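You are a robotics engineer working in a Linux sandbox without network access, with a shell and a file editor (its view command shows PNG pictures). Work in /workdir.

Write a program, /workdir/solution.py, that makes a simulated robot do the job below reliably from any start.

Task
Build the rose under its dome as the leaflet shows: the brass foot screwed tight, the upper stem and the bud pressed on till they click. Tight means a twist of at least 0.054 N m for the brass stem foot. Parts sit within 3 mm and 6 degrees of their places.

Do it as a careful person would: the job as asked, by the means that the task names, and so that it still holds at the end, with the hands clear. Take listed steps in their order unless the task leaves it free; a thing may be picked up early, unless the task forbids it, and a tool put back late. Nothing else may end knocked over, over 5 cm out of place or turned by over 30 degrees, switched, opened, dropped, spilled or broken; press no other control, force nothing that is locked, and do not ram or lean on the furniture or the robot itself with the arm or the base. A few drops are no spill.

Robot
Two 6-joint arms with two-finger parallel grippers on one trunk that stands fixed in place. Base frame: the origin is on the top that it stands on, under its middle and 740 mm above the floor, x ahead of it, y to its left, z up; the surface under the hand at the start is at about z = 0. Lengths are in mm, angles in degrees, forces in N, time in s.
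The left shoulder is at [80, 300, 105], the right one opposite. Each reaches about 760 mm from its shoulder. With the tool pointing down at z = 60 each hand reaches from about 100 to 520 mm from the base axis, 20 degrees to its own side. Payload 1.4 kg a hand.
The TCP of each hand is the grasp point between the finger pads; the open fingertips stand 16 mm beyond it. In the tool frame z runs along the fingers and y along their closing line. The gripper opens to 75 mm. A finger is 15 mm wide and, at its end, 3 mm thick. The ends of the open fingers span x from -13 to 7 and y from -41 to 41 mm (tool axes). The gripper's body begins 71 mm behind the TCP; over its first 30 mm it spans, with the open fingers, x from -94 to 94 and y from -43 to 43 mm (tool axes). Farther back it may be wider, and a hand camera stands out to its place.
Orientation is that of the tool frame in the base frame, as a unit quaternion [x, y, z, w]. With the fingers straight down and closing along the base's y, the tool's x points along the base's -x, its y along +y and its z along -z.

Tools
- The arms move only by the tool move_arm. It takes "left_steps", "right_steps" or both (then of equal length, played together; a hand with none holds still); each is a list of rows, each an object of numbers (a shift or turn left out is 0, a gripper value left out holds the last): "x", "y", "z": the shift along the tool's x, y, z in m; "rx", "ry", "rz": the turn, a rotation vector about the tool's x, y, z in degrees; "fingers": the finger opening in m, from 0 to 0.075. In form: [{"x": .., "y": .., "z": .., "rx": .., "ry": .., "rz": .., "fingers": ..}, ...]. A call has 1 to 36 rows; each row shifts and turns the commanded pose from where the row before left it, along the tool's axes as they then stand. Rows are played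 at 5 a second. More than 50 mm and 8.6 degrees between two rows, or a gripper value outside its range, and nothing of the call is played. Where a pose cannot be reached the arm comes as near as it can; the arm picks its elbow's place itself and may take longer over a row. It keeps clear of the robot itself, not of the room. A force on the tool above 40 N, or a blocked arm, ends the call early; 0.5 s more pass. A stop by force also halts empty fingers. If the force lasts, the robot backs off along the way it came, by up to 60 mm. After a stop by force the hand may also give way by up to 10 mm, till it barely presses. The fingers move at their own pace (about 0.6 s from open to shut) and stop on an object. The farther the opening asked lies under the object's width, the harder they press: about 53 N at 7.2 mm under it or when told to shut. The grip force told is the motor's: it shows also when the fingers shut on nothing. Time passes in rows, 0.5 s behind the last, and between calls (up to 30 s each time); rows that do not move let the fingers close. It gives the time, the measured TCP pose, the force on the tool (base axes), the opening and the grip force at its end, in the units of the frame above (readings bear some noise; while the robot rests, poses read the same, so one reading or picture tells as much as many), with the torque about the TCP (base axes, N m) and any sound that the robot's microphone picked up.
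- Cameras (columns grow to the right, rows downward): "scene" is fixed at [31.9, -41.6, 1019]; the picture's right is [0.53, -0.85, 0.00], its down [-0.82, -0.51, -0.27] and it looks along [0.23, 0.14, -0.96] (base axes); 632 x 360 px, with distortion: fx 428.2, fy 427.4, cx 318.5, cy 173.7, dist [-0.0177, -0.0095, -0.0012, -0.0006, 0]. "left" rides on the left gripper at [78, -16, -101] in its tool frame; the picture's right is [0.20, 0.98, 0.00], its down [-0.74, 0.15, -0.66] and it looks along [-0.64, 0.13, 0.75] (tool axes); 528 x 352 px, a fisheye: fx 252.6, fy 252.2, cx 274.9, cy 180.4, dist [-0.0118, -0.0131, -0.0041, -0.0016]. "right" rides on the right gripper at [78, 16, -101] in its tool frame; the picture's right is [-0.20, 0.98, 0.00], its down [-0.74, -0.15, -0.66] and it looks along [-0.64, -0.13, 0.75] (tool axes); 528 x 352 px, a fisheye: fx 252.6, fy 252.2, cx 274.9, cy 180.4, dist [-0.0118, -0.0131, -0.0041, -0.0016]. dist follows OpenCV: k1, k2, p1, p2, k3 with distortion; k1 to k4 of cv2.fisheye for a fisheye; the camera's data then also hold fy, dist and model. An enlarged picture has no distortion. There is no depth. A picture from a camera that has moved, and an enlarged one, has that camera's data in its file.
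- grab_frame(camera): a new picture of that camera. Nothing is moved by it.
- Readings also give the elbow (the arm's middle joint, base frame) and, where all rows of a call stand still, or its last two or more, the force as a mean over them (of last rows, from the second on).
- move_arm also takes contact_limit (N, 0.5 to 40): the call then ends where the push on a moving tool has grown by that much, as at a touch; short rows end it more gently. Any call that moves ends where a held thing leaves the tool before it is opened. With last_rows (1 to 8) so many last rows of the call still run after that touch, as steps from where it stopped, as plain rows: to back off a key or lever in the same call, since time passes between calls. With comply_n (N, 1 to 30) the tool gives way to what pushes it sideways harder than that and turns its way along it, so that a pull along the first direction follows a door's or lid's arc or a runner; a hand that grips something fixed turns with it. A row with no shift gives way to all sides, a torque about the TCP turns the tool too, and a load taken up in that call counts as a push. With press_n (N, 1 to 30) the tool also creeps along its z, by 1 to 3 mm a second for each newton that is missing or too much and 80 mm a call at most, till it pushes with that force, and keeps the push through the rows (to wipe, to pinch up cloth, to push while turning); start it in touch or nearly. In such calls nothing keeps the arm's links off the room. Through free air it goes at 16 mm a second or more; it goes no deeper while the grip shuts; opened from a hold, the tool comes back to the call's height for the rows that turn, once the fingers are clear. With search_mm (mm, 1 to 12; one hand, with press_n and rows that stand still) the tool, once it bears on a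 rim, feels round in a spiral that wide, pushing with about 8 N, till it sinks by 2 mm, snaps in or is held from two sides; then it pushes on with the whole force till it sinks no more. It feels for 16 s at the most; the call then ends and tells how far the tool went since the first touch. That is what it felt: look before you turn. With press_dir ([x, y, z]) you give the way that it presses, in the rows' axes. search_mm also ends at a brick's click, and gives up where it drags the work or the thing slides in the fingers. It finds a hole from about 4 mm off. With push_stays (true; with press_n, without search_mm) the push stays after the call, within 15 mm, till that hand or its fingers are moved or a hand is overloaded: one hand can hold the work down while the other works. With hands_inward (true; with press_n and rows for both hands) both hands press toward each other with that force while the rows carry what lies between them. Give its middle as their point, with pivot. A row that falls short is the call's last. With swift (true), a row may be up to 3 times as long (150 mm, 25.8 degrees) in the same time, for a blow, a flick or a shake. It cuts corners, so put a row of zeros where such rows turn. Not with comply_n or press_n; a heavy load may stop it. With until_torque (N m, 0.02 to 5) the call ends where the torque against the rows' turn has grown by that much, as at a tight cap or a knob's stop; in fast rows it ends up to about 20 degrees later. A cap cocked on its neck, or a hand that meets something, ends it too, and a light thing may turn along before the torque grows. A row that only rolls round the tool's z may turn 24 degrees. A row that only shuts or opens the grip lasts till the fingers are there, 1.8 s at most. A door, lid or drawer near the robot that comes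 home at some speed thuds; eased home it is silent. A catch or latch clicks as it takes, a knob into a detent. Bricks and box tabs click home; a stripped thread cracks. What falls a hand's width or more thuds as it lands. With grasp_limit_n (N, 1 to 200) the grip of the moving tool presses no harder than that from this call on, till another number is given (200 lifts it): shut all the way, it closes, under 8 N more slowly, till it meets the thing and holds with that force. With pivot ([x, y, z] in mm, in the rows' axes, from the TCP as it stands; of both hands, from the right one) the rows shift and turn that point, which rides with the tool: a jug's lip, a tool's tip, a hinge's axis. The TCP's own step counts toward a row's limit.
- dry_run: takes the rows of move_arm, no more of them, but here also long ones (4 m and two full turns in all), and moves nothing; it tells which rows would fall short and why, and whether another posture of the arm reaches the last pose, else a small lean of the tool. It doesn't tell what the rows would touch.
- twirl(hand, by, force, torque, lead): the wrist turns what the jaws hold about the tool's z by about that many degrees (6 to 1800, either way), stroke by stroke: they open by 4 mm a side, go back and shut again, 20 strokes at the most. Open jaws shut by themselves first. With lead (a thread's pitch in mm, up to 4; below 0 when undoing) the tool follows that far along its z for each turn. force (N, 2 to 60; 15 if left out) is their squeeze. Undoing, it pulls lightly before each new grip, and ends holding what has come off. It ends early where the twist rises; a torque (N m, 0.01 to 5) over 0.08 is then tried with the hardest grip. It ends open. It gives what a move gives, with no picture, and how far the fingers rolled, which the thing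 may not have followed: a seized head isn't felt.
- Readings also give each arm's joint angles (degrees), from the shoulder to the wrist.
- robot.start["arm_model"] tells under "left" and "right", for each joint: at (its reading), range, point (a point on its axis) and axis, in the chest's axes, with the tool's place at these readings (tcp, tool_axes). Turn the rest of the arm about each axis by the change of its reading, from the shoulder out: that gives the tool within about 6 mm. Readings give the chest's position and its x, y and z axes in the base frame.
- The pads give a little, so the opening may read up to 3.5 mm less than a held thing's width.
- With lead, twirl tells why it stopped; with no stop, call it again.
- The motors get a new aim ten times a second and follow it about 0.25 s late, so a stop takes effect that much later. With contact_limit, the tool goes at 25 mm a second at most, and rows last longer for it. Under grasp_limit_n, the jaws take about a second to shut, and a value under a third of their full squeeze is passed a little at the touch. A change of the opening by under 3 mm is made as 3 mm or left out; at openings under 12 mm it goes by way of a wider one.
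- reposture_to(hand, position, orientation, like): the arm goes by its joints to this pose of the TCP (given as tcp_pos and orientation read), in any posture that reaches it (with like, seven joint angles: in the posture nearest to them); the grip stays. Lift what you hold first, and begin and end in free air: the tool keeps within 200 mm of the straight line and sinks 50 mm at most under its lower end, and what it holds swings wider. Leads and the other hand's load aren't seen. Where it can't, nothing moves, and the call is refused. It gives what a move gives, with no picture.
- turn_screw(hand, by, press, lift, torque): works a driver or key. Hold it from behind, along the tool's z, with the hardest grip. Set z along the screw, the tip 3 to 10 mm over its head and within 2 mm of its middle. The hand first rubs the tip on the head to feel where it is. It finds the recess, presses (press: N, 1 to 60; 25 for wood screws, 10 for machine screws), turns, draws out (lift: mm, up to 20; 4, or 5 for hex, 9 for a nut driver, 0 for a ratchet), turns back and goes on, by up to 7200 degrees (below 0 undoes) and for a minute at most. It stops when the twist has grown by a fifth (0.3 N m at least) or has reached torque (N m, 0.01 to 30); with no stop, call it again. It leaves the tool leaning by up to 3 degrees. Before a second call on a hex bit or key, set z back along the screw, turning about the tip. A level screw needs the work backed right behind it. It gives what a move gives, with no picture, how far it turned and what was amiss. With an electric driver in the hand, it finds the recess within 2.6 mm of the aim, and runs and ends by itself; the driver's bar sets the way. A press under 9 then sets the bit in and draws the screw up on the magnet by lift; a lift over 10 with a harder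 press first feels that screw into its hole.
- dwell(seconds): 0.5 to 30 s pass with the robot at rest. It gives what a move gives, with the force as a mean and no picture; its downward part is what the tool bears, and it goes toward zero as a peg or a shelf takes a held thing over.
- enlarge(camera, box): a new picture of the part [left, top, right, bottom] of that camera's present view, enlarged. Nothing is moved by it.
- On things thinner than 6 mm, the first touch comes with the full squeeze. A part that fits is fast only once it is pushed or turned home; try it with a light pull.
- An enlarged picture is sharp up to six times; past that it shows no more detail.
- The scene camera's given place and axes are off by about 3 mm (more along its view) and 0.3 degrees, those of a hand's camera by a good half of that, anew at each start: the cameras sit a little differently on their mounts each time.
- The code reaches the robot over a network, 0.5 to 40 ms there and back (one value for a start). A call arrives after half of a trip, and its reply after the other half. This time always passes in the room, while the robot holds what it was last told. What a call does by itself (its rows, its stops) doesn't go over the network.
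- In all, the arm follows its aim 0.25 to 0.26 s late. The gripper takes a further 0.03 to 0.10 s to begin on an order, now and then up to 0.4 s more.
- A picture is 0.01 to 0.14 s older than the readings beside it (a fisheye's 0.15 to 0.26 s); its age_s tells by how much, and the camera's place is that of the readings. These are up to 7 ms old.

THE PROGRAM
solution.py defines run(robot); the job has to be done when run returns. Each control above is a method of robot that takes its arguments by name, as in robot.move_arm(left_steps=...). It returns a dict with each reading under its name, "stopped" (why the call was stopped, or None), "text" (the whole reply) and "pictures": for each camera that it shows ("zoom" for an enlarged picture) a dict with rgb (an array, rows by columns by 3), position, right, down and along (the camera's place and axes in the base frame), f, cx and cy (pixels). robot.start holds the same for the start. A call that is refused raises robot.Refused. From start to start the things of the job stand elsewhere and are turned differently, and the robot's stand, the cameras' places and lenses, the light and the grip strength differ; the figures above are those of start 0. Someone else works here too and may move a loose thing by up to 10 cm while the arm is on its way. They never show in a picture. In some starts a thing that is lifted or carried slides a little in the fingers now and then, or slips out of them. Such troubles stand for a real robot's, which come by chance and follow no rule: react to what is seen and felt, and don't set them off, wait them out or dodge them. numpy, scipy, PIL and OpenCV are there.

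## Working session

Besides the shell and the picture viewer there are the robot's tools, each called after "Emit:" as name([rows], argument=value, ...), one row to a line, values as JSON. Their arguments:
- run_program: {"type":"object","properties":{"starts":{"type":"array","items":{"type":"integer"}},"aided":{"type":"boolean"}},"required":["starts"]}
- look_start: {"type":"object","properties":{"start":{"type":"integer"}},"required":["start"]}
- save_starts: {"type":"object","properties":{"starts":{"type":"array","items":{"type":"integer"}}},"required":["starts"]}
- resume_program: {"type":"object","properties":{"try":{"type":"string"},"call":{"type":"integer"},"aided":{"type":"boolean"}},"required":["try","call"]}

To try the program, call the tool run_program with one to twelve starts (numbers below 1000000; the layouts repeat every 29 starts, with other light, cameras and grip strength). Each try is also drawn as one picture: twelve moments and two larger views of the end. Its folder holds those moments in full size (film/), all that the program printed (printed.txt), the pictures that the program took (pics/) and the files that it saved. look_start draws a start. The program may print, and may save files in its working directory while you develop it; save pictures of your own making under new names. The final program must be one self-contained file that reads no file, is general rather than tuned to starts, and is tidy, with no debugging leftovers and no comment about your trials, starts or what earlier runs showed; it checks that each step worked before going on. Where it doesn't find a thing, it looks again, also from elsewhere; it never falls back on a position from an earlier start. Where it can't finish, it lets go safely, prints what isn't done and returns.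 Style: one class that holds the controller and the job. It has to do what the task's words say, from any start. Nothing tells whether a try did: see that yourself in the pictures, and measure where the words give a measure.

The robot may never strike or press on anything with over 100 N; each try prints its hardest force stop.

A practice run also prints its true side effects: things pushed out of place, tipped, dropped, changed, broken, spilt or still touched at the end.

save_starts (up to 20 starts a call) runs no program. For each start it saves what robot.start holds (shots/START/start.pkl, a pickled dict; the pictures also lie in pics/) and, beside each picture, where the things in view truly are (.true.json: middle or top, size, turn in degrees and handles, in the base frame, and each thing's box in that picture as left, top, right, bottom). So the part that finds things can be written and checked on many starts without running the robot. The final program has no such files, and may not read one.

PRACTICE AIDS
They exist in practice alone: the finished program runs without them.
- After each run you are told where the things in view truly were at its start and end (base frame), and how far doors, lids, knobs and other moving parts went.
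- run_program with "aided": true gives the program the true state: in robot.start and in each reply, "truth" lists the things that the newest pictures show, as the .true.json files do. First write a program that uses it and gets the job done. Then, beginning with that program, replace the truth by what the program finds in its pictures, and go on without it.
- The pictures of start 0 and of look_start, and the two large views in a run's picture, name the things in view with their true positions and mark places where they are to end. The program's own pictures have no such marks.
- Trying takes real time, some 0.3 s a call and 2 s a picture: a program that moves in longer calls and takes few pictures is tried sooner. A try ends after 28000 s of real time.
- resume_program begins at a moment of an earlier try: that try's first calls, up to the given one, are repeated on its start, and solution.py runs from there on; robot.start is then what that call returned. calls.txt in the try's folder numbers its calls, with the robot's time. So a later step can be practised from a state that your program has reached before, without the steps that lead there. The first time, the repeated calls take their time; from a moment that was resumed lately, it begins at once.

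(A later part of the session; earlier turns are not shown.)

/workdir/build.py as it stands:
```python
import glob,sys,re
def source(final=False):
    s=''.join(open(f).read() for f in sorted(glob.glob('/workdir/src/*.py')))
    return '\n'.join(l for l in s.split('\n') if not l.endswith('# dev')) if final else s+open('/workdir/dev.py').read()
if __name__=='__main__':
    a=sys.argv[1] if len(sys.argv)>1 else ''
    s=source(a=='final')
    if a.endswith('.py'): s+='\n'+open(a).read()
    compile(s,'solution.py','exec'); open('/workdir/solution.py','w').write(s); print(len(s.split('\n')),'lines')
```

```bash
cd /workdir && sed -n 1200,1670p solution.py
```

```text
            short = q - self.joints(hand)
            urge = np.clip(urge + 0.6 * short, -0.5, 0.5) * (short * step > 0.6 * step ** 2)

    def relax(self, hand):
        """Takes the strain out of the joints, so that the hand stays put when it lets go."""
        self.biased[hand] = self.bias(hand, self.joints(hand))
        lag = np.clip(self.aim[hand] - self.links(hand) - self.biased[hand], -0.4 * FRICTION, 0.4 * FRICTION)
        self.play(hand, list(np.linspace(self.aim[hand], self.links(hand) + self.biased[hand] + lag, 5)[1:]))

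    def grip(self, hand, opening, force=200):
        """Moves the fingers only; gives their opening."""
        self.play(hand, [self.aim[hand]] * 3, opening, grasp_limit_n=force)
        return self.opening(hand)

    # ---- Pictures ----

    def picture_mount(self, hand, picture):
        """The camera's pose in the tool, as the picture gives it."""
        R = Rotation.from_matrix(np.c_[picture['right'], picture['down'], picture['along']]).as_matrix()
        return inverse(forward(hand, self.read[hand])) @ pose(R, picture['position'])

    @staticmethod
    def picture_view(picture, camera):
        """A picture with its camera's data, and a mask of what is free to be used."""
        image = cv2.GaussianBlur(np.sqrt(np.asarray(picture['rgb'], np.float32)), (0, 0), 0.8)
        view = SimpleNamespace(image=image, free=np.zeros(image.shape[:2], np.float32), edges=None, paints=None,
                               pose=camera, f=picture['f'], centre=np.array([picture['cx'], picture['cy']]), dist=None)
        view.free[3:-3, 3:-3] = 1
        if picture.get('model') == 'fisheye':
            view.dist, (v, u) = np.array(picture['dist']), np.indices(view.free.shape)
            view.free[(v > 265) | (np.hypot(u - view.centre[0], v - view.centre[1]) > view.f)] = 0
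        return view

    def camera(self, hand, links, errors):
        """The true pose of a hand's camera."""
        tool = self.base_pose(hand, errors) @ forward(hand, links + self.deviation(hand, links, errors))
        return tool @ self.mount[hand] @ pose(rotation(errors[9:12]), errors[6:9])

    def come_to_rest(self, hand):
        for _ in range(4):
            before = self.read[hand]
            if self.resting[hand]:
                return
            self.call('dwell', seconds=0.5)
            self.resting[hand] = abs(self.read[hand] - before).max() < 0.15

    def aimed_lens(self, hand):
        self.lens[hand].pose = self.camera(hand, self.links(hand), self.errors[hand])
        return self.lens[hand]

    def in_sight(self, hand, point):
        lens = self.aimed_lens(hand)
        return visible(lens, project(lens, point[None]))[0]

    def take(self, hand, point=None, radius=None, masked=True):
        """A picture by the hand's camera: the whole of it, or enlarged round a point."""
        self.come_to_rest(hand)
        lens, links = self.aimed_lens(hand), self.links(hand)
        distance = np.inf if point is None else norm(point - lens.pose[:3, 3])
        if point is None:
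            picture = self.call('grab_frame', camera=hand)['pictures'][hand]
        else:
            half = max(36, lens.f * np.arctan(radius / distance))
            low, high = np.maximum(lens.centre - lens.f, 0), np.minimum(lens.centre + lens.f, lens.free.shape[::-1])
            middle = np.clip(project(lens, point), low + 30, high - 30)
            box = np.r_[np.maximum(middle - half, low), np.minimum(middle + half, high)]
            picture = self.call('enlarge', camera=hand, box=[int(v) for v in box])['pictures']['zoom']
        view = self.picture_view(picture, lens.pose)
        view.hand, view.links = hand, links
        if masked:
            mask_fingers(view, self.tool(hand), self.opening(hand))
            self.mask_arm(view, OTHER[hand], distance)
        return view

    def mask_arm(self, view, hand, within):
        """Masks what of an arm is within that distance of the camera."""
        mask_fingers(view, self.tool(hand), self.opening(hand), within)
        centres, radii, _ = self.spheres(hand, self.joints(hand), self.opening(hand), None)
        for centre, radius in zip(centres, radii):
            if radius and norm(centre - view.pose[:3, 3]) < within:
                cover(view, centre + ring(radius, 0, 12) @ swing(UP, centre - view.pose[:3, 3]).T)

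    def glance(self, hand):
        """Takes a wide picture and keeps it for the search."""
        self.glances.append(self.take(hand))
        return self.glances[-1]

    def close_up(self, hand, name, T, reach):
        shape = PARTS[name]
        view = self.take(hand, apply(T, [0, 0, shape.middle]), np.hypot(shape.radius, shape.middle) + reach)
        read_colours(view, {other: U for other, U in self.things.items() if other != name})
        return view

    def viewpoints(self, hand, point, distance, elevation, count=2000):
        """Joint angles of free poses from which the camera sees the point beyond the fingertips."""
        u = self.random.uniform(size=(7, count))
        R = (turn(2, heading_of(point - arm_base(hand)) + 50 * u[0] - 25) @ turn(1, 10 - 75 * u[1])
             @ turn(0, 60 * u[2] - 30) @ DOWNWARD @ turn(2, 200 * u[3] - 100))
        ray = unit(np.c_[0.5 * u[4] - 0.25, -0.22 - 0.25 * u[5], np.ones(count)]) @ self.mount[hand][:3, :3].T
        seen = self.mount[hand][:3, 3] + ray * (distance[0] + (distance[1] - distance[0]) * u[6])[:, None]
        poses = pose(R, point - (R @ seen[..., None])[..., 0])
        steep = 90 - angle_between((R @ ray[..., None])[..., 0], -UP)
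        q, gap = self.room(hand, poses[(steep > elevation[0]) & (steep < elevation[1])], margin=5)
        return q[gap > 15]

    def look_at(self, hand, point, distance, elevation=(25, 80), unlike=()):
        """Moves to a near viewpoint with a clear view, or to one whose joint angles differ most from those given."""
        for stretch in (1, 1.3, 1.7, 2.2):
            q = self.viewpoints(hand, point, np.array(distance) * stretch, elevation)
            if len(q) > 5:
                cost = norm((q - self.joints(hand)) * LEVERS)
                if len(unlike):
                    cost = 0.02 * cost - norm((q[:, None] - np.array(unlike)) * [2, 1.5, 1.5, 1, 1, 0.6]).min(1)
                eyes = (self.tool(hand, q) @ self.mount[hand])[:, None, :3, 3]
                sight = point + (eyes - point) * np.linspace(0.25, 1, 10)[:, None]
                others = [name for name, T in self.things.items() if norm(T[:2, 3] - point[:2]) > 10]
                cost += 40 * np.maximum(20 - self.thing_distances(sight, others).min(1), 0)
                return self.travel(hand, q[np.argsort(cost - 8 * self.whim(cost))[:4]])
        raise RuntimeError('no viewpoint for the %s hand' % hand)

    def lookout(self, hand, q=HOME):
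        """Goes to one of the high postures from which the camera overlooks the table."""
        if abs(self.read[hand] - q).max() > 3:
            self.travel(hand, [q + self.deviation(hand, q, self.errors[hand])])

    # ---- Calibration ----

    def measure_mount(self, hand):
        """Finds the camera's place on the hand from the outline of the open fingers."""
        self.grip(hand, 75)
        for q in (HOME, *LOOKOUTS):
            self.lookout(hand, q)
            view = self.take(hand, apply(self.tool(hand), [0, 0, 4]), 52, masked=False)
            fit = locate(view, FINGERS, [self.tool(hand)], covariance(2.5, 2.5, 0.15, 0.15), 6)
            if fit.quality > 0.6:
                self.mount[hand] = inverse(fit.pose) @ view.pose
                break
        self.grip(hand, 30)

    def sight_plinth(self, hand, guess, reach):
        """Fits the plinth in an enlarged picture; tells whether it is there. The survey calibrates with each fit."""
        view = self.take(hand, apply(guess, [0, 0, 20]), 72 + reach)
        self.mask_built(view, guess)
        eye, ray, guesses = view.pose[:3, 3], guess[:3, 3] - view.pose[:3, 3], []
        for slip in (0, -2.5, 2.5, -5, 5, -7.5, 7.5) if reach > 15 and self.ceiling else (0,):
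            R = rotation(slip * unit(np.cross(ray, UP)))
            guesses.append(pose(R.T, eye + ray * ray[2] / min((R @ ray)[2], ray[2] / 2)))
        fit = locate(view, PARTS['plinth'], guesses, covariance(15, 15, 4 if len(guesses) > 1 else 1), reach, keep=4)
        if fit.quality < 0.43 or fit.shown < 0.5:
            return False
        self.set_plinth(fit.pose)
        if self.ceiling:
            spot, misfit = self.sightings[-1].spot if self.sightings else 0, self.misfit
            self.sightings.append(SimpleNamespace(hand=hand, links=view.links, spot=spot,
                                                  seen=inverse(view.pose) @ fit.pose))
            self.calibrate()
            if self.misfit > misfit + 15 and len(self.sightings) > 1:
                self.sightings[-1].spot += 1
                self.calibrate()
        return True

    def calibrate(self):
        """Finds joint offsets, camera mounts and bending such that all sightings show a level plinth on its spots."""
        spots, groups = self.sightings[-1].spot + 1, []
        for hand in HANDS:
            own = [(s.links, s.seen, s.spot) for s in self.sightings if s.hand == hand]
            if own:
                groups.append((hand, *map(np.array, zip(*own))))

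        def errors_of(x):
            return dict(zip(HANDS, USUAL_ERRORS + x[:40].reshape(2, 20) * ERROR_SPREAD))

        def misses(x):
            errors, places = errors_of(x), np.c_[x[40:].reshape(-1, 2), np.full(spots, BOARD_TOP + 20)]
            out = [x[:40]]
            for hand, links, seen, spot in groups:
                T = self.camera(hand, links, errors[hand]) @ seen
                noise = 0.2 + norm(seen[:, :3, 3])[:, None] / 700
                out.append(((T[:, :3, 3] + 20 * T[:, :3, 2] - places[spot]) / noise).ravel())
                out.append((np.degrees(T[:, :2, 2]) / 0.2).ravel())
            return np.concatenate(out)

        start = least_squares(misses, np.r_[np.zeros(40), np.tile(self.things['plinth'][:2, 3], spots)], max_nfev=4)
        found = least_squares(misses, start.x, loss='soft_l1', f_scale=2, ftol=1e-4)
        self.errors, self.misfit = errors_of(found.x), found.cost
        self.base = {hand: self.base_pose(hand, self.errors[hand]) for hand in HANDS}
        self.set_plinth(pose(None, [*found.x[-2:], BOARD_TOP]))
        for view in self.glances:
            view.pose = self.camera(view.hand, view.links, self.errors[view.hand])

    def study_plinth(self, hand, distance):
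        """Looks at the plinth from two postures that differ most from those before."""
        self.lookout(OTHER[hand])
        sighted = 0
        for _ in range(5):
            known = [s.links for s in self.sightings if s.hand == hand]
            self.look_at(hand, apply(self.things['plinth'], [0, 0, 20]), distance, unlike=known)
            reach = 25 if len(known) < 4 else 10
            sighted += self.sight_plinth(hand, self.things['plinth'], reach) or self.seek_plinth(hand)
            if sighted > 1 and len(known) > 2:
                return

    # ---- Measuring ----

    def set_plinth(self, T):
        self.things['plinth'] = T
        for name in self.built:
            R = self.things.get(name, T)[:3, :3]
            self.things[name] = pose(swing(R[:, 2], T[:3, 2]) @ R, apply(T, PARTS[name].seat * UP))

    def mask_built(self, view, T):
        for name in self.built:
            if name != 'dome':
                mask_part(view, name, T @ pose(None, [0, 0, PARTS[name].seat]))

    def lose(self, name):
        """Gives up the belief in a thing's place."""
        self.things.pop(name, None)
        raise RuntimeError('the %s is not where it was' % PARTS[name].title)

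    def standing(self, name, T):
        """The pose upright on the floor, if a part seems to stand there; else None."""
        middle = apply(T, [0, 0, PARTS[name].middle])
        floor = self.floor_height(middle + ring(3.5, 0, 8)).max()
        if any(self.held.values()) or self.thing_distances(middle * [1, 1, 0] + 15 * UP, {'plinth'} - {name}) < 0:
            return None
        if tilt_of(T) < {'leaf': 3, 'moss': 6}.get(name, 11) and abs(T[2, 3] - floor) < 13:
            return pose(swing(T[:3, 2], UP) @ T[:3, :3], [*middle[:2], floor])
        return None

    def measure(self, hand, name, reach, spread):
        """Fits a part once more from where the hand is."""
        T = self.things[name]
        view, prior = self.close_up(hand, name, T, reach + 5), self.standing(name, T)
        if prior is not None:
            spread = covariance(reach, 1.2, 0.6, 4)
        fit = fit_part(view, name, T, T if prior is None else prior, spread, reach)
        if fit is None:
            self.lose(name)
        self.things[name] = fit.pose

    def measure_load(self, hand, eye, slack=1.):
        """Fits the part in a hand, in a picture by this or the other hand; gives the picture."""
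        load = self.held[hand]
        middle, gripped = PARTS[load.name].middle * UP, load.grip.height * UP
        self.come_to_rest(hand)
        for slack in (slack, 3):
            tool = self.tool(hand)
            view = self.close_up(eye, load.name, tool @ load.pose, 10 + 4 * slack)
            sizes = [2.5, 1, 2.5, 1.5, 5, 1.5] if eye == hand else [6, 6, 6, 4, 7, 4]
            A = np.kron(np.eye(2), tool[:3, :3]) * sizes * slack
            lever = (tool @ load.taken)[:3, :3] @ (middle - gripped)
            A[:3, 3:] = np.radians(np.cross(A[3:, 3:].T, lever)).T
            fit = fit_part(view, load.name, tool @ load.pose, tool @ load.taken, A @ A.T, 2 + 2.4 * sizes[0] * slack)
            if fit:
                load.pose = inverse(tool) @ fit.pose
                slid = inverse(load.taken) @ load.pose
                if norm(apply(slid, gripped) - gripped) > 4 or norm(rotvec(slid[:3, :3])) > 8:
                    load.taken = load.pose
                return view
        load.worn += 1
        self.grip(hand, 0, load.grip.force)
        raise RuntimeError('the %s is not seen in the hand' % PARTS[load.name].title)

    def measure_plinth(self, hand, close=(), reach=6):
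        """Fits the plinth with what is built on it, past the part in the hand."""
        shape, T, load = assembly(self.built), self.things['plinth'], self.held[hand]
        views = [self.take(hand, apply(T, [0, 0, 25]), 72 + reach), *close]
        for view in views if load else ():
            mask_part(view, load.name, self.tool(hand) @ load.pose)
            view.edges = None
        level, spread = pose(None, T[:3, 3]), covariance(reach, 3, 0.4)
        fit = locate(views[0], shape, [level], spread, reach)
        if fit.quality < 0.3:
            self.lose('plinth')
        fit = refine(views, shape, fit.pose, shifted(level, fit.pose[:3, 3] - T[:3, 3]), spread, (4, 2.5, 1.5, 1))
        self.set_plinth(fit.pose)

    # ---- Finding things ----

    def survey(self):
        """Calibrates both arms, and finds the furniture and all things."""
        if self.board is None:
            for hand in HANDS:
                self.lookout(OTHER[hand])
                self.measure_mount(hand)
                for q in (*LOOKOUTS, HOME):
                    self.lookout(hand, q)
                    self.seek_plinth(hand)
            self.find('plinth')
            for hand in HANDS:
                self.study_plinth(hand, (280, 380))
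            self.find_furniture()
        self.find('dome')
        self.ceiling = ABOVE_PARTS
        for hand in HANDS:
            self.study_plinth(hand, (160, 230))
        self.seek_parts(self.glances)
        self.ceiling = 0

    def find_furniture(self):
        """Finds the board and the leaflet's lower edge by their outlines."""
        corners = BOARD_HALF * [(1, 1, 0), (1, -1, 0), (-1, -1, 0), (-1, 1, 0), (1, 1, 0)]
        board, board_fit = best_placing(fused(self.glances, BOARD_TOP, edge_maps), corners, np.arange(-15, 15.1, 0.75))
        beyond = apply(inverse(board), map_points(0))[..., 0] > BOARD_HALF[0] + 10
        edge, edge_fit = best_placing(fused(self.glances, 1, edge_maps), np.array([(0, -210., 0), (0, 210, 0)]),
                                      np.arange(-9, 9.1, 0.75), beyond)
        if min(board_fit, edge_fit) < 0.2:
            raise RuntimeError('board and leaflet were not found')
        self.board, self.leaflet = board, leaflet_pose(edge)

    def seek_plinth(self, hand):
        """Sights the plinth where a wide picture shows a large circle."""
        maps = edge_maps(*top_view(self.glance(hand), 16))
        votes = np.max([outline_votes(maps, ring(r)) for r in range(52, 77, 4)], 0)
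        known = self.things.get('plinth')
        return any(self.sight_plinth(hand, pose(None, [*place, BOARD_TOP]), 35)
                   for place, strength in map_peaks(votes, 2, 60)
                   if strength > 0.28 and (known is None or norm(place - known[:2, 3]) < 150))

    def seek_dome(self, hand):
        """Fits the dome where a wide picture shows brass at the height of its knob."""
        brass = fused([self.glance(hand)], 180, colours)[BRASS - 1]
        for place, strength in map_peaks(cv2.GaussianBlur(brass, (0, 0), 8 / CELL), 3, 40):
            if strength > 0.08:
                T, spread = pose(None, [*place, self.floor_height([*place, 0])]), covariance(12, 1.5, 0.7)
                if 'bud' in self.built and self.thing_distances(T[:3, 3] + 10 * UP, ['plinth']) < 0:
                    T, spread = self.seat('dome'), covariance(6, 3, 2.5)
                view = self.close_up(hand, 'dome', T, 20)
                fit = locate(view, PARTS['dome'], [T], spread, 20, T)
                if fit.quality > 0.42 and fit.shown > 0.5:
                    self.things['dome'] = fit.pose
                    return True
        return False

    def unexplained(self, views):
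        """The place where the pictures show most of the parts' colours apart from the known things, or None."""
        face = [(-LEAFLET_HALF[0], y, z) for y in (-230, 230) for z in (38 - LEAFLET_HALF[2], LEAFLET_HALF[2])]
        brass = {'dome': [np.r_[ring(20, 150), ring(20, 186)], np.r_[ring(55, -2), ring(55, 7)]],
                 'plinth': [np.r_[ring(14, 20), ring(14, 50)]]}
        for view in views:
            cover(view, apply(self.leaflet, face))
            for name, T in self.things.items():
                for patch in brass.get(name, ()):
                    cover(view, apply(T, patch))
                if name not in brass:
                    mask_part(view, name, T)
        score = cv2.GaussianBlur(fused(views, 16, colours).sum(0), (0, 0), 14 / CELL)
        for place, strength in map_peaks(score, 12, 35):
            if strength > 0.08 and all(norm(place - false) > 25 for false in self.false_places):
                return place
        return None

    def inspect(self, place):
        """Looks at what lies at a place from two sides, or more if in doubt, and notes the loose parts there."""
        point, views, fit = np.r_[place, self.floor_height([*place, 0]) + 12], [], None
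        known = {name: self.things[name] for name in self.built}

        def best_fit():
            for view in views:
                read_colours(view, known)
            return identify(views, [name for name in LOOSE if name not in known], point - 12 * UP, self.floor_height)

        hands = sorted(HANDS, key=lambda hand: norm(point - arm_base(hand)))
        for hand, elevation in product(hands, ((60, 88), (20, 40), (40, 65))):
            self.lookout(OTHER[hand])
            if len(self.viewpoints(hand, point, (160, 300), elevation)) < 20:
                continue
            self.look_at(hand, point, (160, 220), elevation, [self.joints(hand)] * (len(views) > 1))
            views.append(self.take(hand, point, 62))
            fit, lead = best_fit()
            if len(views) > (3 if fit.name == 'bud' and fit.likeness > 0.5 and lead < 0.12 else 1):
                break
        while fit and fit.likeness > 0.5:
            before, upright = self.things.get(fit.name), self.standing(fit.name, fit.pose)
            self.things[fit.name] = known[fit.name] = fit.pose if upright is None else upright
            anew = before is None or norm(before[:3, 3] - fit.pose[:3, 3]) > 15
            if anew and self.thing_distances(point, [fit.name]) < 12:
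                return
            fit = best_fit()[0] if set(LOOSE) - set(known) else None
        if self.thing_distances(point, LOOSE) > 12:
            self.false_places.append(place)

    def seek_parts(self, views):
        """Inspects each place that the pictures leave unexplained."""
        for _ in range(12):
            place = self.unexplained(views)
            if place is None:
                return
            self.inspect(place)
            for view in views:
                cover(view, np.r_[ring(22, 5), ring(22, 25)] + [*place, 0])

    def seek_on_plinth(self, name, by_edges=False):
        """Looks from both sides whether a part has fallen onto the plinth or the rose; tells whether it has.

        On the moss a part may show by its edges only."""
        plinth, views = self.things['plinth'], []
        points = apply(plinth, np.transpose(grid(*[np.arange(-70, 71, 5)] * 2, np.arange(15, 150, 5))))
        middle, votes = apply(plinth, [0, 0, 35 + 8 * len(self.built)]), 1
        for hand in HANDS:
            self.lookout(OTHER[hand])
            self.look_at(hand, middle, (210, 260), (25, 50))
            views.append(self.take(hand, middle, 95))
            read_colours(views[-1], self.things)
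            strange = np.isin(views[-1].paints, list({GREEN, RED} & set(PARTS[name].paints))).astype(np.float32)
            votes = votes * sample(cv2.GaussianBlur(strange, (0, 0), 3), project(views[-1], points)[None] / 4)[0]
        if votes.max() > 0.06:
            fit = identify(views, [name], points[votes.argmax()] - 8 * UP)[0]
            if fit.likeness > 0.5:
                self.things[name] = fit.pose
        if by_edges and name not in self.things:
            fit = resting_near(views, name, apply(plinth, np.r_[ring(20, 35, 5)[1:], ring(42, 21, 9)[1:]]), 18)
            if fit.quality > 0.45:
                self.things[name] = fit.pose
        return name in self.things

    def seek(self, hand, name):
        """Looks for a thing from where the hand is; tells whether it is known then."""
        if name in LOOSE:
            self.seek_parts([self.take(hand)])
            return name in self.things
        return self.seek_dome(hand) if name == 'dome' else self.seek_plinth(hand)

    def find(self, name):
        """Looks for a thing that isn't known: from where the hands are, from the lookouts, and all over from near."""
        if name in self.things or (name in LOOSE and self.seek_on_plinth(name)):
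            return
        if any(self.seek(hand, name) for hand in HANDS):
            return
        ceiling = self.ceiling
        self.ceiling = max(ceiling, ABOVE_PARTS if name in LOOSE else ABOVE_DOME if name == 'dome' else 170)
        try:
            for q, hand in product((HOME, *LOOKOUTS), HANDS):
                self.lookout(OTHER[hand])
                self.lookout(hand, q)
                if self.seek(hand, name):
                    return
            self.false_places = []
            for y, x in product((0, 150, 300, 450, -150, -300, -450), (180, 320, 460)):
                hand = HANDS[y < 0]
                self.lookout(OTHER[hand])
                with suppress(RuntimeError):
                    self.look_at(hand, np.array([x, y, 20.]), (240, 320), (40, 85))
                if self.seek(hand, name):
                    return
        finally:
            self.ceiling = ceiling
        if not (name in LOOSE and self.seek_on_plinth(name, by_edges=True)):
            raise RuntimeError('the %s was not found' % PARTS[name].title)

    def refresh(self):
        """Brings both hands home and looks whether a part has turned up at a new place."""
        for hand in HANDS:
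            self.lookout(hand)
        self.seek_parts([self.take(hand) for hand in HANDS])

    def watch(self, eye):
        """A resting hand checks that dome and plinth stand where they were seen."""
        middles = {name: apply(self.things[name], [0, 0, PARTS[name].middle]) for name in ('plinth', 'dome')
                   if name in self.things and name not in self.built}
        middles = {name: middle for name, middle in middles.items() if self.in_sight(eye, middle)}
        if self.ceiling > ABOVE_PARTS or self.held[eye] or not middles:
            return
        points = np.array(list(middles.values()))
        view = self.take(eye, points.mean(0), norm(points[0] - points[-1]) / 2 + 100)
        load = self.held[OTHER[eye]]
        if load and load.name != 'dome':
            mask_part(view, load.name, self.tool(OTHER[eye]) @ load.pose)
        for name in middles:
            T = self.things[name]
```

```bash
cd /workdir && sed -n 1670,2100p solution.py
```

```text
            T = self.things[name]
            if name == 'plinth':
                self.mask_built(view, T)
            fit = locate(view, PARTS[name], [T], covariance(4, 2, 0.5), 6, T, 1)
            if fit.quality < 0.35 and fit.shown > 0.6:
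                if self.seek(eye, name) and norm(self.things[name][:3, 3] - T[:3, 3]) > 12:
                    raise RuntimeError('the %s has been moved' % PARTS[name].title)

    # ---- Planning ----

    def whim(self, scores):
        """Chance that is added to feasible choices: the more, the oftener the same trouble has come."""
        return self.random.uniform(0, min(6 * self.repeats ** 2, 90), np.shape(scores)) * (np.asarray(scores) > 2)

    def rate(self, hand, poses, back=STANDOFF, lift=LIFT, **options):
        """How roomy each tool pose is, drawn back and lifted as well; below zero it can't be taken."""
        score = np.full(len(poses), 30.)
        for way in (poses, shifted(poses, lift * UP), backed(poses, back)):
            live = np.flatnonzero(score > 0)
            q, gap = self.room(hand, way[live], planned=True, **options)
            spare = np.minimum(gap - 4, 2.5 * (self.joint_margin(hand, q) - 3.5))
            spare = np.minimum(spare, 30 - 0.1 * np.nan_to_num(abs(q[:, 4:] - [90, 0]).sum(1)))
            score[live] = np.minimum(score[live], spare)
        return score

    def rate_seat(self, hand, name, grasp, ignore=()):
        """The best score with which a part in this grasp goes on its seat, and the tool's pose there."""
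        shape, poses = PARTS[name], self.seat(name) @ pose(turn(2, SPINS)) @ grasp
        scores = self.rate(hand, poses, lift=shape.entry + 16, opening=shape.grip.release, ignore=[name, *ignore])
        return scores.max(), poses[(scores + self.whim(scores) / 2).argmax()]

    def plan_pick(self, name, T, ignore=()):
        """The best way to take a part at pose T.

        It is direct if an upright part can then go on its seat, or another one can be handed over."""
        shape, plans, upright = PARTS[name], [], tilt_of(T) < 45
        if upright:
            ways = [(shape.grip, shape.tilts, True), (shape.grip, (-24, -12, 0, 24, 36, 48), False)]
        else:
            ways = [(shape.below, np.arange(-75, -256, -10), True), (shape.grip, np.arange(50, 311, 10), False)]
        for hand, (grip, tilts, direct) in product(HANDS, ways):
            spins = SPINS[::3] if name == 'leaf' else SPINS if upright else np.arange(0, 360, 4)
            grasps = grasp_pose(grip, *grid(tilts, spins))
            poses, scores = T @ grasps, np.full(len(grasps), -99.)
            down = poses[:, 2, 2] < -0.25
            scores[down] = self.rate(hand, poses[down], opening=grip.opening, ignore=[name, *ignore])
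            scores = scores.reshape(len(tilts), -1)
            for rank, tilt in enumerate(tilts):
                if name == 'leaf':
                    on_blade = spins % 120 != 60 if tilt else spins % 60 != 0
                    scores[rank, on_blade] = np.minimum(scores[rank, on_blade] - 2, 0.05 * scores[rank, on_blade] - 6)
                k = rank * len(spins) + (scores[rank] + self.whim(scores[rank]) / 3).argmax()
                score = scores.flat[k]
                if upright and direct and score > 0:
                    score = min(score, self.rate_seat(hand, name, grasps[k], ignore)[0])
                cost = 1.8 * rank if upright and direct else 0.08 * angle_between(poses[k, :3, 2], -UP)
                cost += 0.3 * max(0, 28 - abs(tilt + 180))
                bonus = 30 + direct * (30 if upright or name in self.parked else min(2 * score, 30))
                worth = min(score, AMPLE) + 0.1 * score - cost + bonus * (score > 0)
                plans.append(SimpleNamespace(name=name, hand=hand, grip=grip, grasp=grasps[k], score=score, worth=worth,
                                             direct=direct and score > 0))
        return max(plans, key=lambda plan: plan.worth + self.whim(plan.score))

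    def free_spots(self, name):
        """Places on the board for a part, and how much room it has at each."""
        x, y = grid(np.arange(-110, 111, 22), np.arange(-286, 287, 22))
        radius, local = max(PARTS[name].radius, 25), np.c_[x, y]
        inside = (abs(local) < BOARD_HALF[:2] - radius - 12).all(1)
        inside &= norm(local[:, None] - BOARD_PEGS).min(1) > radius + 12
        spots = apply(self.board, np.c_[local, np.full(len(x), BOARD_TOP)][inside])
        gaps = self.thing_distances(spots + 10 * UP, set(self.things) - {name}) - radius
        return spots[gaps > 10], gaps[gaps > 10]

    def plan_parking(self, hand, lean=0):
        """A pose on the board for the load, best a near one from which the work can go on.

        Where the hand has no room for that, the load leans by as little as will do."""
        load, best = self.held[hand], (-np.inf, None)
        spots, gaps = self.free_spots(load.name)
        upward = unit(np.cross((load.rest @ inverse(load.pose))[:3, 2], -UP))
        rest = grounded(load.name, rotation(lean * upward) @ load.rest[:3, :3]) if lean else load.rest
        poses = pose(turn(2, SPINS[::3]), spots[:, None]) @ rest
        scores = self.rate(hand, poses.reshape(-1, 4, 4) @ inverse(load.pose), opening=load.grip.release)
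        scores = scores.reshape(len(spots), -1)
        scores = np.where(scores > 0, np.minimum(scores, AMPLE) + self.random.uniform(0, 2, scores.shape), -999)
        worth = scores.max(1) - 0.02 * norm(spots - self.tool(hand)[:3, 3])
        worth += 0.3 * np.minimum(gaps, 150) if load.name == 'dome' else 0.15 * np.minimum(gaps, 50)
        order = np.argsort(-worth - self.random.uniform(0, 5, len(spots)))
        for k in order[worth[order] > -500][:20]:
            T = poses[k, scores[k].argmax()]
            onward = self.plan_pick(load.name, T)
            best = max(best, (worth[k] + onward.worth, T), key=lambda item: item[0])
            if onward.direct and onward.score > 10:
                break
        if best[1] is None and lean < 70 and load.name in LOOSE:
            return self.plan_parking(hand, lean + 12)
        if best[1] is None:
            raise RuntimeError('no place to put the %s down' % PARTS[load.name].title)
        return best[1]

    def plan_meeting(self, giver, count=12000):
        """A low pose for the load at which the other hand can take it from its top, and that hand's grasp."""
        taker, load = OTHER[giver], self.held[giver]
        grip = PARTS[load.name].above
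        tilts, spins = grid((0, 12, 24), SPINS[::6] if load.name == 'leaf' else SPINS[::2])
        grasps = grasp_pose(grip, tilts, spins)
        mine, theirs = hand_spheres(giver, load.grip.release), hand_spheres(taker, grip.opening)
        apart = sphere_gap(apply(inverse(load.pose), mine[0]), mine[1], apply(grasps, theirs[0]), theirs[1])
        attitudes = Rotation.from_quat(self.random.normal(size=(count, 4))).as_matrix()
        attitudes *= np.where(attitudes[:, 2:, 2:] > 0.2, [1, -1, -1], 1)
        places = self.random.uniform(size=(count, 3)) ** [1, 1, 1.7]
        giving = pose(attitudes, [170, -220, 55] + places * [270, 440, 260])
        room = self.rate(giver, giving, 50, 10, opening=load.grip.release) - 6
        m, k = [a.astype(int) for a in grid(np.flatnonzero(room > 0), np.flatnonzero(apart > min(8, apart.max() - 1)))]
        taking = giving[m] @ load.pose @ grasps[k]
        q = self.solve(taker, taking)
        worth = 0.5 * np.minimum(apart[k], 20) - 0.06 * giving[m, 2, 3] - 0.25 * tilts[k]
        score = np.minimum(room[m], 2.5 * self.joint_margin(taker, q) - 15)
        few = np.argsort(-np.where(score > 0, worth + np.minimum(score, AMPLE), -999))[:1000]
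        arms = self.spheres(giver, self.solve(giver, giving[m[few]]), 30, None), self.spheres(taker, q[few], 30, None)
        gap = sphere_gap(*[a for centres, radii, _ in arms for a in (centres[:, radii > 20], radii[radii > 20])])
        score = np.minimum(score[few], self.rate(taker, taking[few], 70, 10, opening=grip.opening) - 6)
        score = np.fmin(score, gap - 10)
        best = few[np.where(score > 0, np.minimum(score, AMPLE) + worth[few], -999).argmax()]
        if score.max() > 0:
            return giving[m[best]], grasps[k[best]]
        if count > 30000:
            raise RuntimeError('the hands have no place to meet')
        return self.plan_meeting(giver, 3 * count)

    def plan_screwing(self):
        """Hand, tilt and the widest range of spins with which the foot can be held on its seat."""
        options, grip = [], PARTS['foot'].grip
        for hand, tilt in product(HANDS, (0, 6, -6, 12, -12)):
            poses = self.seat('foot', 2) @ grasp_pose(grip, tilt, SPINS)
            free = self.rate(hand, poses, 10, 10, opening=grip.opening, ignore=['foot']) > 4
            roll, run = self.solve(hand, poses)[:, 5], 0
            for k in range(2 * len(SPINS)):
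                joined = abs(roll[k % len(SPINS)] - roll[(k - 1) % len(SPINS)]) < 40
                run = free[k % len(SPINS)] * (run * joined + 1)
                if run > 3:
                    span = 10. * min(run - 1, 17)
                    options.append((span - 6 * abs(tilt) + 2 * self.whim(run), hand, tilt, 10. * k - span, 10. * k))
        if not options:
            raise RuntimeError('no room to turn the foot')
        return max(options)[1:]

    # ---- Taking and placing ----

    def pick(self, hand, name, grip, grasp, standoffs=(STANDOFF, 10)):
        """Closes in on a part by sight and grips it; grasp is the tool's pose in the part's frame."""
        self.grip(hand, grip.opening)
        self.go_to(hand, backed(self.things[name] @ grasp, standoffs[0]))
        for standoff, reach in zip(standoffs, (10, 4, 3)):
            if standoff < standoffs[0]:
                self.slide(hand, backed(self.things[name] @ grasp, standoff), 5)
            self.measure(hand, name, reach, covariance(reach, reach / 2 if self.held[OTHER[hand]] else 1.5, 2, 4))
        self.settle(hand, backed(self.things[name] @ grasp, 5), weights=(1.2, 1.2, 0.8, 0.5, 0.5, 0.15))
        self.close_on(hand, name, grip, self.things[name] @ grasp)

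    def close_on(self, hand, name, grip, tool):
        """Goes the last bit to a tool pose and grips the part there."""
        self.settle(hand, tool, weights=(1.2, 1.2, 1.2, 0.5, 0.5, 0.15), tries=4, learn=False)
        if grip.push:
            self.follow(hand, [self.joints(hand)], learn=False, push=grip.push)
        width = self.grip(hand, 0, grip.force)
        if not -4.5 < width - grip.width < 7:
            self.grip(hand, grip.opening)
            raise RuntimeError('the fingers missed the %s' % PARTS[name].title)
        T = self.things.pop(name)
        rest = grounded(name, T[:3, :3]) if tilt_of(T) > 45 and not self.held[OTHER[hand]] else np.eye(4)
        taken = inverse(self.tool(hand)) @ T
        self.held[hand] = SimpleNamespace(name=name, pose=taken, taken=taken, grip=grip, rest=rest, worn=0)

    def lift(self, plan):
        """Takes a part up."""
        hand = plan.hand
        self.lookout(OTHER[hand])
        self.pick(hand, plan.name, plan.grip, plan.grasp)
        self.slide(hand, shifted(self.tool(hand), LIFT * UP), 5)
        self.measure_load(hand, hand)

    def open_up(self, hand):
        """Lets the load go where it is."""
        load = self.held[hand]
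        if not self.held[OTHER[hand]]:
            self.things[load.name] = self.tool(hand) @ load.pose
        self.held[hand] = None
        self.relax(hand)
        self.grip(hand, load.grip.release, 8)

    def let_go(self, hand):
        self.open_up(hand)
        self.slide(hand, backed(self.tool(hand), 8), 2, learn=False)
        self.slide(hand, backed(self.tool(hand), STANDOFF - 8), 5)

    def hand_over(self, giver):
        """Passes a part that is held by its lower end to the other hand, which takes its top."""
        taker, load = OTHER[giver], self.held[giver]
        load.worn += 1
        self.lookout(taker)
        giving, grasp = self.plan_meeting(giver)
        self.go_to(giver, giving)
        self.measure_load(giver, giver)
        self.things[load.name] = self.tool(giver) @ load.pose
        self.pick(taker, load.name, PARTS[load.name].above, grasp, (70, STANDOFF, 10))
        self.let_go(giver)
        self.measure_load(taker, taker)

    def tool_for(self, hand, T, spun):
        """The tool pose that puts the load at T, turned about its axis as near as can be to the tool pose spun."""
        grasp = self.held[hand].pose
        R = spun[:3, :3] @ grasp[:3, :3]
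        return pose(swing(R[:, 2], T[:3, 2]) @ R, T[:3, 3]) @ inverse(grasp)

    def seat(self, name, above=0.):
        return self.things['plinth'] @ pose(None, [0, 0, PARTS[name].seat + above])

    def offset(self, hand, target):
        """Where the load is, counted from a target pose."""
        return (self.tool(hand) @ self.held[hand].pose - target)[:3, 3]

    def round_rose(self, hand):
        """Whether the hand holds the dome, and that stands round the rose."""
        aside, height = np.split(self.offset(hand, self.seat('dome')), [2])
        return self.held[hand].name == 'dome' and norm(aside) < 25 and height < PARTS['dome'].entry

    def nudge(self, hand, T, spun, push=0.):
        """Takes one small step that brings the load toward the pose T."""
        q = self.trim(hand, self.tool_for(hand, T, spun), self.held[hand].pose[:3, 3], (2, 2, 1.2, 0.7, 0.7, 0.1))[1]
        self.follow(hand, np.linspace(self.joints(hand), q, 4)[1:], learn=False, push=push)

    def lower(self, hand, target, spun, stop, patience):
        """Lowers the load in small steps, and pecks round where it catches; gives the height that is left."""
        height, stuck, aside = self.offset(hand, target)[2], 0, np.zeros(3)
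        for _ in range(40 + int(max(height - 25, 0) / 2)):
            if height < stop or stuck >= (patience if height > stop + 2 else min(patience, 3)):
                break
            if not stuck:
                caught = self.offset(hand, target) * [1, 1, 0]
            if stuck > 1 and height > stop + 2:
                aside = caught / 2 + 0.75 * np.sqrt(stuck - 1) * turn(2, 137.5 * stuck)[:, 0]
                self.nudge(hand, shifted(target, (height + 1.5) * UP + aside), spun)
            self.nudge(hand, shifted(target, max(height - 2.5, stop - 1) * UP + aside), spun, min(stuck, 2))
            now = self.offset(hand, target)[2]
            height, stuck = min(height, now), 0 if height - now > 0.7 else stuck + 1
        return height

    def park(self, hand):
        """Puts the load down on a free spot of the board, upright if it is held by its top."""
        load = self.held[hand]
        if self.round_rose(hand):
            self.lower(hand, self.seat('dome'), self.tool(hand), 1, 2)
            return self.let_go(hand)
        self.lookout(OTHER[hand])
        target = self.plan_parking(hand)
        spun = target @ inverse(load.pose)
        self.go_to(hand, shifted(spun, 25 * UP))
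        if load.worn < 5:
            self.measure_load(hand, hand)
        goal = self.tool_for(hand, target, spun)
        self.slide(hand, shifted(goal, 8 * UP), 4)
        self.settle(hand, shifted(goal, 5 * UP), load.pose[:3, 3], (0.4, 0.4, 0.5, 0.7, 0.7, 0.1))
        target[:2, 3] += self.offset(hand, target)[:2]
        self.lower(hand, target, spun, -4, 2)
        self.let_go(hand)
        self.parked.add(load.name)
        R = self.things.pop(load.name)[:3, :3]
        if angle_between(target[2, :3], load.rest[2, :3]) < 1:
            self.things[load.name] = pose(swing(R[:, 2], target[:3, 2]) @ R, target[:3, 3])
            self.measure(hand, load.name, 6, covariance(4, 1.5, 1, 5))

    def align(self, hand, eye, spun, above, tolerance):
        """Brings the load over its seat by sight."""
        load = self.held[hand]
        weights, point = np.array([1, 1, 0.27, 0.4, 0.4, 0.07]) / tolerance, load.pose[:3, 3]
        for _ in range(4):
            self.measure_plinth(eye, [self.measure_load(hand, eye, 0.5)])
            goal, point = self.tool_for(hand, self.seat(load.name, above), spun), load.pose[:3, 3]
            if self.trim(hand, goal, point, weights)[0] < 1:
                return
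            if norm(goal[:3, 3] - self.tool(hand)[:3, 3]) > 14:
                self.slide(hand, goal, 4)
            self.settle(hand, goal, point, 1.35 * weights)

    def press(self, hand):
        """Pushes the load down with a growing force; tells whether it clicked."""
        self.relax(hand)
        q, unloaded, clicks, force = self.joints(hand), self.aim[hand] - self.biased[hand], self.clicks, 4
        with suppress(RuntimeError):
            while force < 38 and self.clicks == clicks:
                self.play(hand, [unloaded + self.bias(hand, q, force + more) for more in (1, 2, 3, 4, 4, 4)])
                force += 4
            self.play(hand, [unloaded + self.bias(hand, q, less) for less in np.linspace(force, 0, 8)])
        return self.clicks > clicks

    def mount_load(self, hand, spun):
        """Carries the load over its seat, lowers it, presses it home if it has to click, and lets go."""
        load = self.held[hand]
        name, shape = load.name, PARTS[load.name]
        eye = OTHER[hand] if name == 'dome' else hand
        load.worn += 1
        if self.round_rose(hand):
            spun = self.tool(hand)
        else:
            over = self.tool_for(hand, self.seat(name, shape.entry + 16), spun)
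            if norm(self.offset(hand, self.seat(name))[:2]) < 15:
                self.slide(hand, shifted(self.tool(hand), (over - self.tool(hand))[2, 3] * UP), 4, learn=False)
            else:
                self.lookout(OTHER[hand])
            self.go_to(hand, over)
        if name == 'dome':
            self.look_at(eye, apply(self.seat(name), 125 * UP), (260, 330), (10, 40))
            for above in (shape.entry + 4, 100, 50):
                if above < self.offset(hand, self.seat(name))[2] + 15:
                    self.align(hand, eye, spun, above, 2.5)
        self.align(hand, eye, spun, *((14, 1.1) if name == 'dome' else (shape.entry + 5, 0.67)))
        clicks = self.clicks
        height = self.lower(hand, self.seat(name), spun, shape.stop, 6 if name == 'dome' else 12)
        if height > shape.stop + 2:
            raise RuntimeError('the %s does not go down to its seat' % shape.title)
        if name in CLICKING:
            if self.clicks == clicks and not self.press(hand):
                raise RuntimeError('the %s did not click' % shape.title)
            self.built.append(name)
        if self.held[hand]:
            self.let_go(hand)
        if name in self.built:
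            return self.set_plinth(self.things['plinth'])
        self.check_seat(eye, name)

    def seat_offset(self, eye, name):
        """Looks at a part on the plinth; gives its pose counted from its seat."""
        self.measure_plinth(eye)
        T = inverse(self.seat(name)) @ self.things.get(name, self.seat(name))
        self.things[name] = self.seat(name, np.clip(T[2, 3], 0, 4)) @ pose(swing(T[:3, 2], UP) @ T[:3, :3])
        self.measure(eye, name, 6, covariance(6 if name == 'dome' else 1.2, 4, 2.5, 8))
        return inverse(self.seat(name)) @ self.things[name]

    def is_seated(self, name):
        T, (height, tilt) = inverse(self.seat(name)) @ self.things[name], SEATED[name]
        return norm(T[:2, 3]) < 4.5 and abs(T[2, 3]) < height and tilt_of(T) < tilt

    def check_seat(self, eye, name, in_view=True):
        """Counts a part as built once it is seen on its seat, the dome from two sides; in doubt it looks again."""
        shape, needed = PARTS[name], 1 + (name == 'dome')
        for again in (not in_view, True, True):
            self.find('plinth')
            if again:
                self.lookout(OTHER[eye])
                self.look_at(eye, self.seat(name, shape.middle)[:3, 3], np.array([150, 220]) + 1.2 * shape.middle,
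                             (15, 45), [self.joints(eye)])
            with suppress(RuntimeError):
                T = self.seat_offset(eye, name)
                needed -= self.is_seated(name)
            if not needed:
                self.built.append(name)
                return self.set_plinth(self.things['plinth'])
        raise RuntimeError('the %s does not sit right' % shape.title)

    # ---- Screwing ----

    def swing_round(self, hand, tilt, start, end, height, sink=0., **options):
        """Turns the tool about the foot's axis from one spin to another."""
        t = np.linspace(0, 1, 3 + int(abs(end - start) / 6.5))[1:]
        grasps = grasp_pose(PARTS['foot'].grip, tilt, start + (end - start) * t)
        path = self.solve(hand, self.seat('foot') @ pose(None, (height - sink * t)[:, None] * UP) @ grasps)
        if self.joint_margin(hand, path).min() < -1:
            raise RuntimeError('out of reach for the %s arm' % hand)
        self.follow(hand, path, **options)

    def spin_of(self, hand, near):
        """How the tool is turned about the foot's axis."""
        across = (inverse(self.seat('foot')) @ self.tool(hand))[:3, 1]
        return near + (heading_of(across) + 90 - near) % 360 - 180

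    def stroke(self, hand, tilt, spin, end, height, idle):
        """Turns the gripped foot clockwise, near its seat bit by bit; tells whether the twist rose and stayed up.

        idle gathers the twist that is read while the foot runs free. The push keeps the plinth from turning."""
        firm = 0
        while firm == 1 or (not firm and spin > end):
            step = 3 if firm else min(spin - end, 18 if height < 0.9 else 360)
            self.swing_round(hand, tilt, spin, spin - step, height, step / 360, learn=False, push=10)
            spin, height, twist = spin - step, height - step / 360, self.readings[hand + '_moment'][2]
            firm = (firm + 1) * (twist > np.median(idle) + NIP)
            if height > 0.9 or twist < np.median(idle) + NIP / 2:
                idle.append(twist)
        return firm > 1

    def screw(self):
        """Turns the foot home stroke by stroke, till it is felt to be tight and seen to be down."""
        hand, tilt, low, high = self.plan_screwing()
        grip, idle, tight = copy(PARTS['foot'].grip), [0.07], False
        grasp = grasp_pose(grip, tilt, high)
        self.lookout(OTHER[hand])
        self.grip(hand, grip.opening)
        self.go_to(hand, backed(self.seat('foot') @ grasp, STANDOFF))
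        for stroke in range(30):
            height = self.seat_height(hand)
            if tight and height < 1.8:
                self.tight = True
                return self.slide(hand, backed(self.tool(hand), STANDOFF), 4)
            if stroke:
                self.swing_round(hand, tilt, self.spin_of(hand, (low + high) / 2), high, height)
            else:
                self.slide(hand, backed(self.seat('foot', height) @ grasp, 5), 4)
            self.measure_plinth(hand)
            self.things['foot'] = self.seat('foot', height)
            grip.force += 2 * (stroke > 13)
            try:
                self.close_on(hand, 'foot', grip, self.things['foot'] @ grasp)
                tight = self.stroke(hand, tilt, high, low, height, idle)
            finally:
                self.set_plinth(self.things['plinth'])
                if self.held[hand]:
                    self.open_up(hand)
        raise RuntimeError('the foot did not come tight')

    def seat_height(self, hand):
        """How far the foot stands above its seat."""
        self.built.remove('foot')
        try:
            return self.seat_offset(hand, 'foot')[2, 3]
        finally:
            self.built.append('foot')

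    # ---- The job ----

    def retract(self, hand):
        """From the start pose back and up, away from whatever stands ahead."""
```

```bash
cd /workdir && sed -n 2100,2210p solution.py
```

```text
        """From the start pose back and up, away from whatever stands ahead."""
        self.anchor(hand)
        x, y, z = self.tool(hand)[:3, 3]
        back = pose(DOWNWARD, [max(x - 55, min(x, 230)), y, min(z + 25, 155)])
        up = pose(turn(1, -25) @ DOWNWARD, [np.clip(x - 95, 245, 270), y, 235])
        for goal, stride in ((back, 15), (up, 25)):
            count = 2 + int(norm(goal[:3, 3] - self.tool(hand)[:3, 3]) / stride)
            self.follow(hand, np.linspace(self.joints(hand), self.solve(hand, goal), count)[1:], 30)

    def withdraw(self):
        """After trouble: empty fingers draw back out of tight places, and a load is lifted clear."""
        if all(self.held.values()):
            self.let_go(next(hand for hand in HANDS if self.held[hand].grip is PARTS[self.held[hand].name].below))
        for hand in sorted(HANDS, key=lambda hand: bool(self.held[hand])):
            load = self.held[hand]
            if load:
                self.things.pop(load.name, None)
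            elif self.readings[hand + '_gripper_force'] > 2:
                self.grip(hand, self.opening(hand) + 8, 8)
            for _ in range(3):
                if self.clearance(hand, self.joints(hand)[None])[0] < 10:
                    goal = shifted(self.tool(hand), 15 * UP) if load else backed(self.tool(hand), 15)
                    with suppress(RuntimeError):
                        self.slide(hand, goal, 4, learn=False)

    def fetch(self, name):
        """Takes a part up, or first a loose thing that is in its way."""
        self.find(name)
        T = self.things[name]
        if name in SEATED and self.is_seated(name):
            return self.check_seat(min(HANDS, key=lambda hand: norm(self.tool(hand)[:3, 3] - T[:3, 3])), name, False)
        plan = self.plan_pick(name, T)
        if plan.score <= 0 or (name in self.parked and not plan.direct):
            for other in set(ORDER) & set(self.things) - {name, *self.built}:
                if self.plan_pick(name, T, [other]).worth > plan.worth + 20:
                    aside = self.plan_pick(other, self.things[other])
                    if aside.score > 0:
                        return self.lift(aside)
        if plan.score < -18:
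            del self.things[name]
            raise RuntimeError('the %s cannot be reached' % PARTS[name].title)
        self.lift(plan)

    def advance(self, name):
        """Takes the next step toward having a part on its seat, from whatever state the work is in."""
        hand = next((hand for hand in HANDS if self.held[hand]), None)
        load = hand and self.held[hand]
        self.find('plinth')
        if not load or load.name != 'dome':
            self.find('dome')
        if not load:
            return self.screw() if name in self.built else self.fetch(name)
        if load.name == name and load.worn < 3:
            if load.grip is PARTS[name].below:
                return self.hand_over(hand)
            score, spun = self.rate_seat(hand, name, inverse(load.pose))
            if load.grip is PARTS[name].grip and tilt_of(load.rest) < 45 and score > 0:
                return self.mount_load(hand, spun)
        load.worn += 1
        self.park(hand)

    def is_done(self, name):
        return name in self.built and (self.tight or name != 'foot')

    def persist(self, step, done=None, patience=14):
        """Repeats a step till its aim is met, or else till it has run through."""
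        troubles, self.repeats = [], 0
        for _ in range(50):
            try:
                if done and done():
                    return
                step()
                if not done:
                    return
            except Exception as trouble:
                troubles.append(str(trouble)[:40])
                self.repeats = troubles.count(troubles[-1])
                if len(troubles) >= patience:
                    raise
                with suppress(RuntimeError):
                    self.withdraw()
        raise RuntimeError('the work makes no headway')

    def finish(self):
        """Puts down what is still held and takes the hands away."""
        for hand in HANDS:
            with suppress(RuntimeError):
                self.persist(lambda: self.held[hand] and self.park(hand), patience=3)
        for hand in sorted(HANDS, key=lambda hand: -self.tool(hand)[2, 3]):
            with suppress(RuntimeError):
                self.persist(lambda: self.lookout(hand), patience=3)

    def run(self):
        try:
            for hand in HANDS:
                self.persist(lambda: self.retract(hand))
            self.persist(self.survey)
            for name in ORDER:
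                self.persist(self.refresh)
                self.persist(lambda: self.advance(name), lambda: self.is_done(name))
        except Exception as trouble:
            missing = ', '.join(PARTS[name].title for name in ORDER if not self.is_done(name))
            print('Stopped, because %s. Not done: %s.' % (trouble, missing))
        self.finish()


def run(robot):
    RoseBuilder(robot).run()
```

```bash
cd /workdir
python build.py && cat lg.sh && df -h /workdir | tail -1
```

```text
2323 lines
#!/bin/bash
# lg.sh run [from to] : main events
f=$(ls -d /workdir/runs/$1)/dev.log
if [ -z "$2" ]; then grep -E "checkpoint|TROUBLE|STOP|lift|parking|meeting|screwing|seated|lowered|heard|tight True|END|gripped (moss|leaf|stem|cup|bud|dome)" $f | cut -c1-${W:-130}
else awk -v a=$2 -v b=$3 '$1>=a && $1<=b' $f | grep -v -E "${X:-watch|settle}" | cut -c1-${W:-170}; fi
/dev/vda        252G   14G   68G  17% /
```

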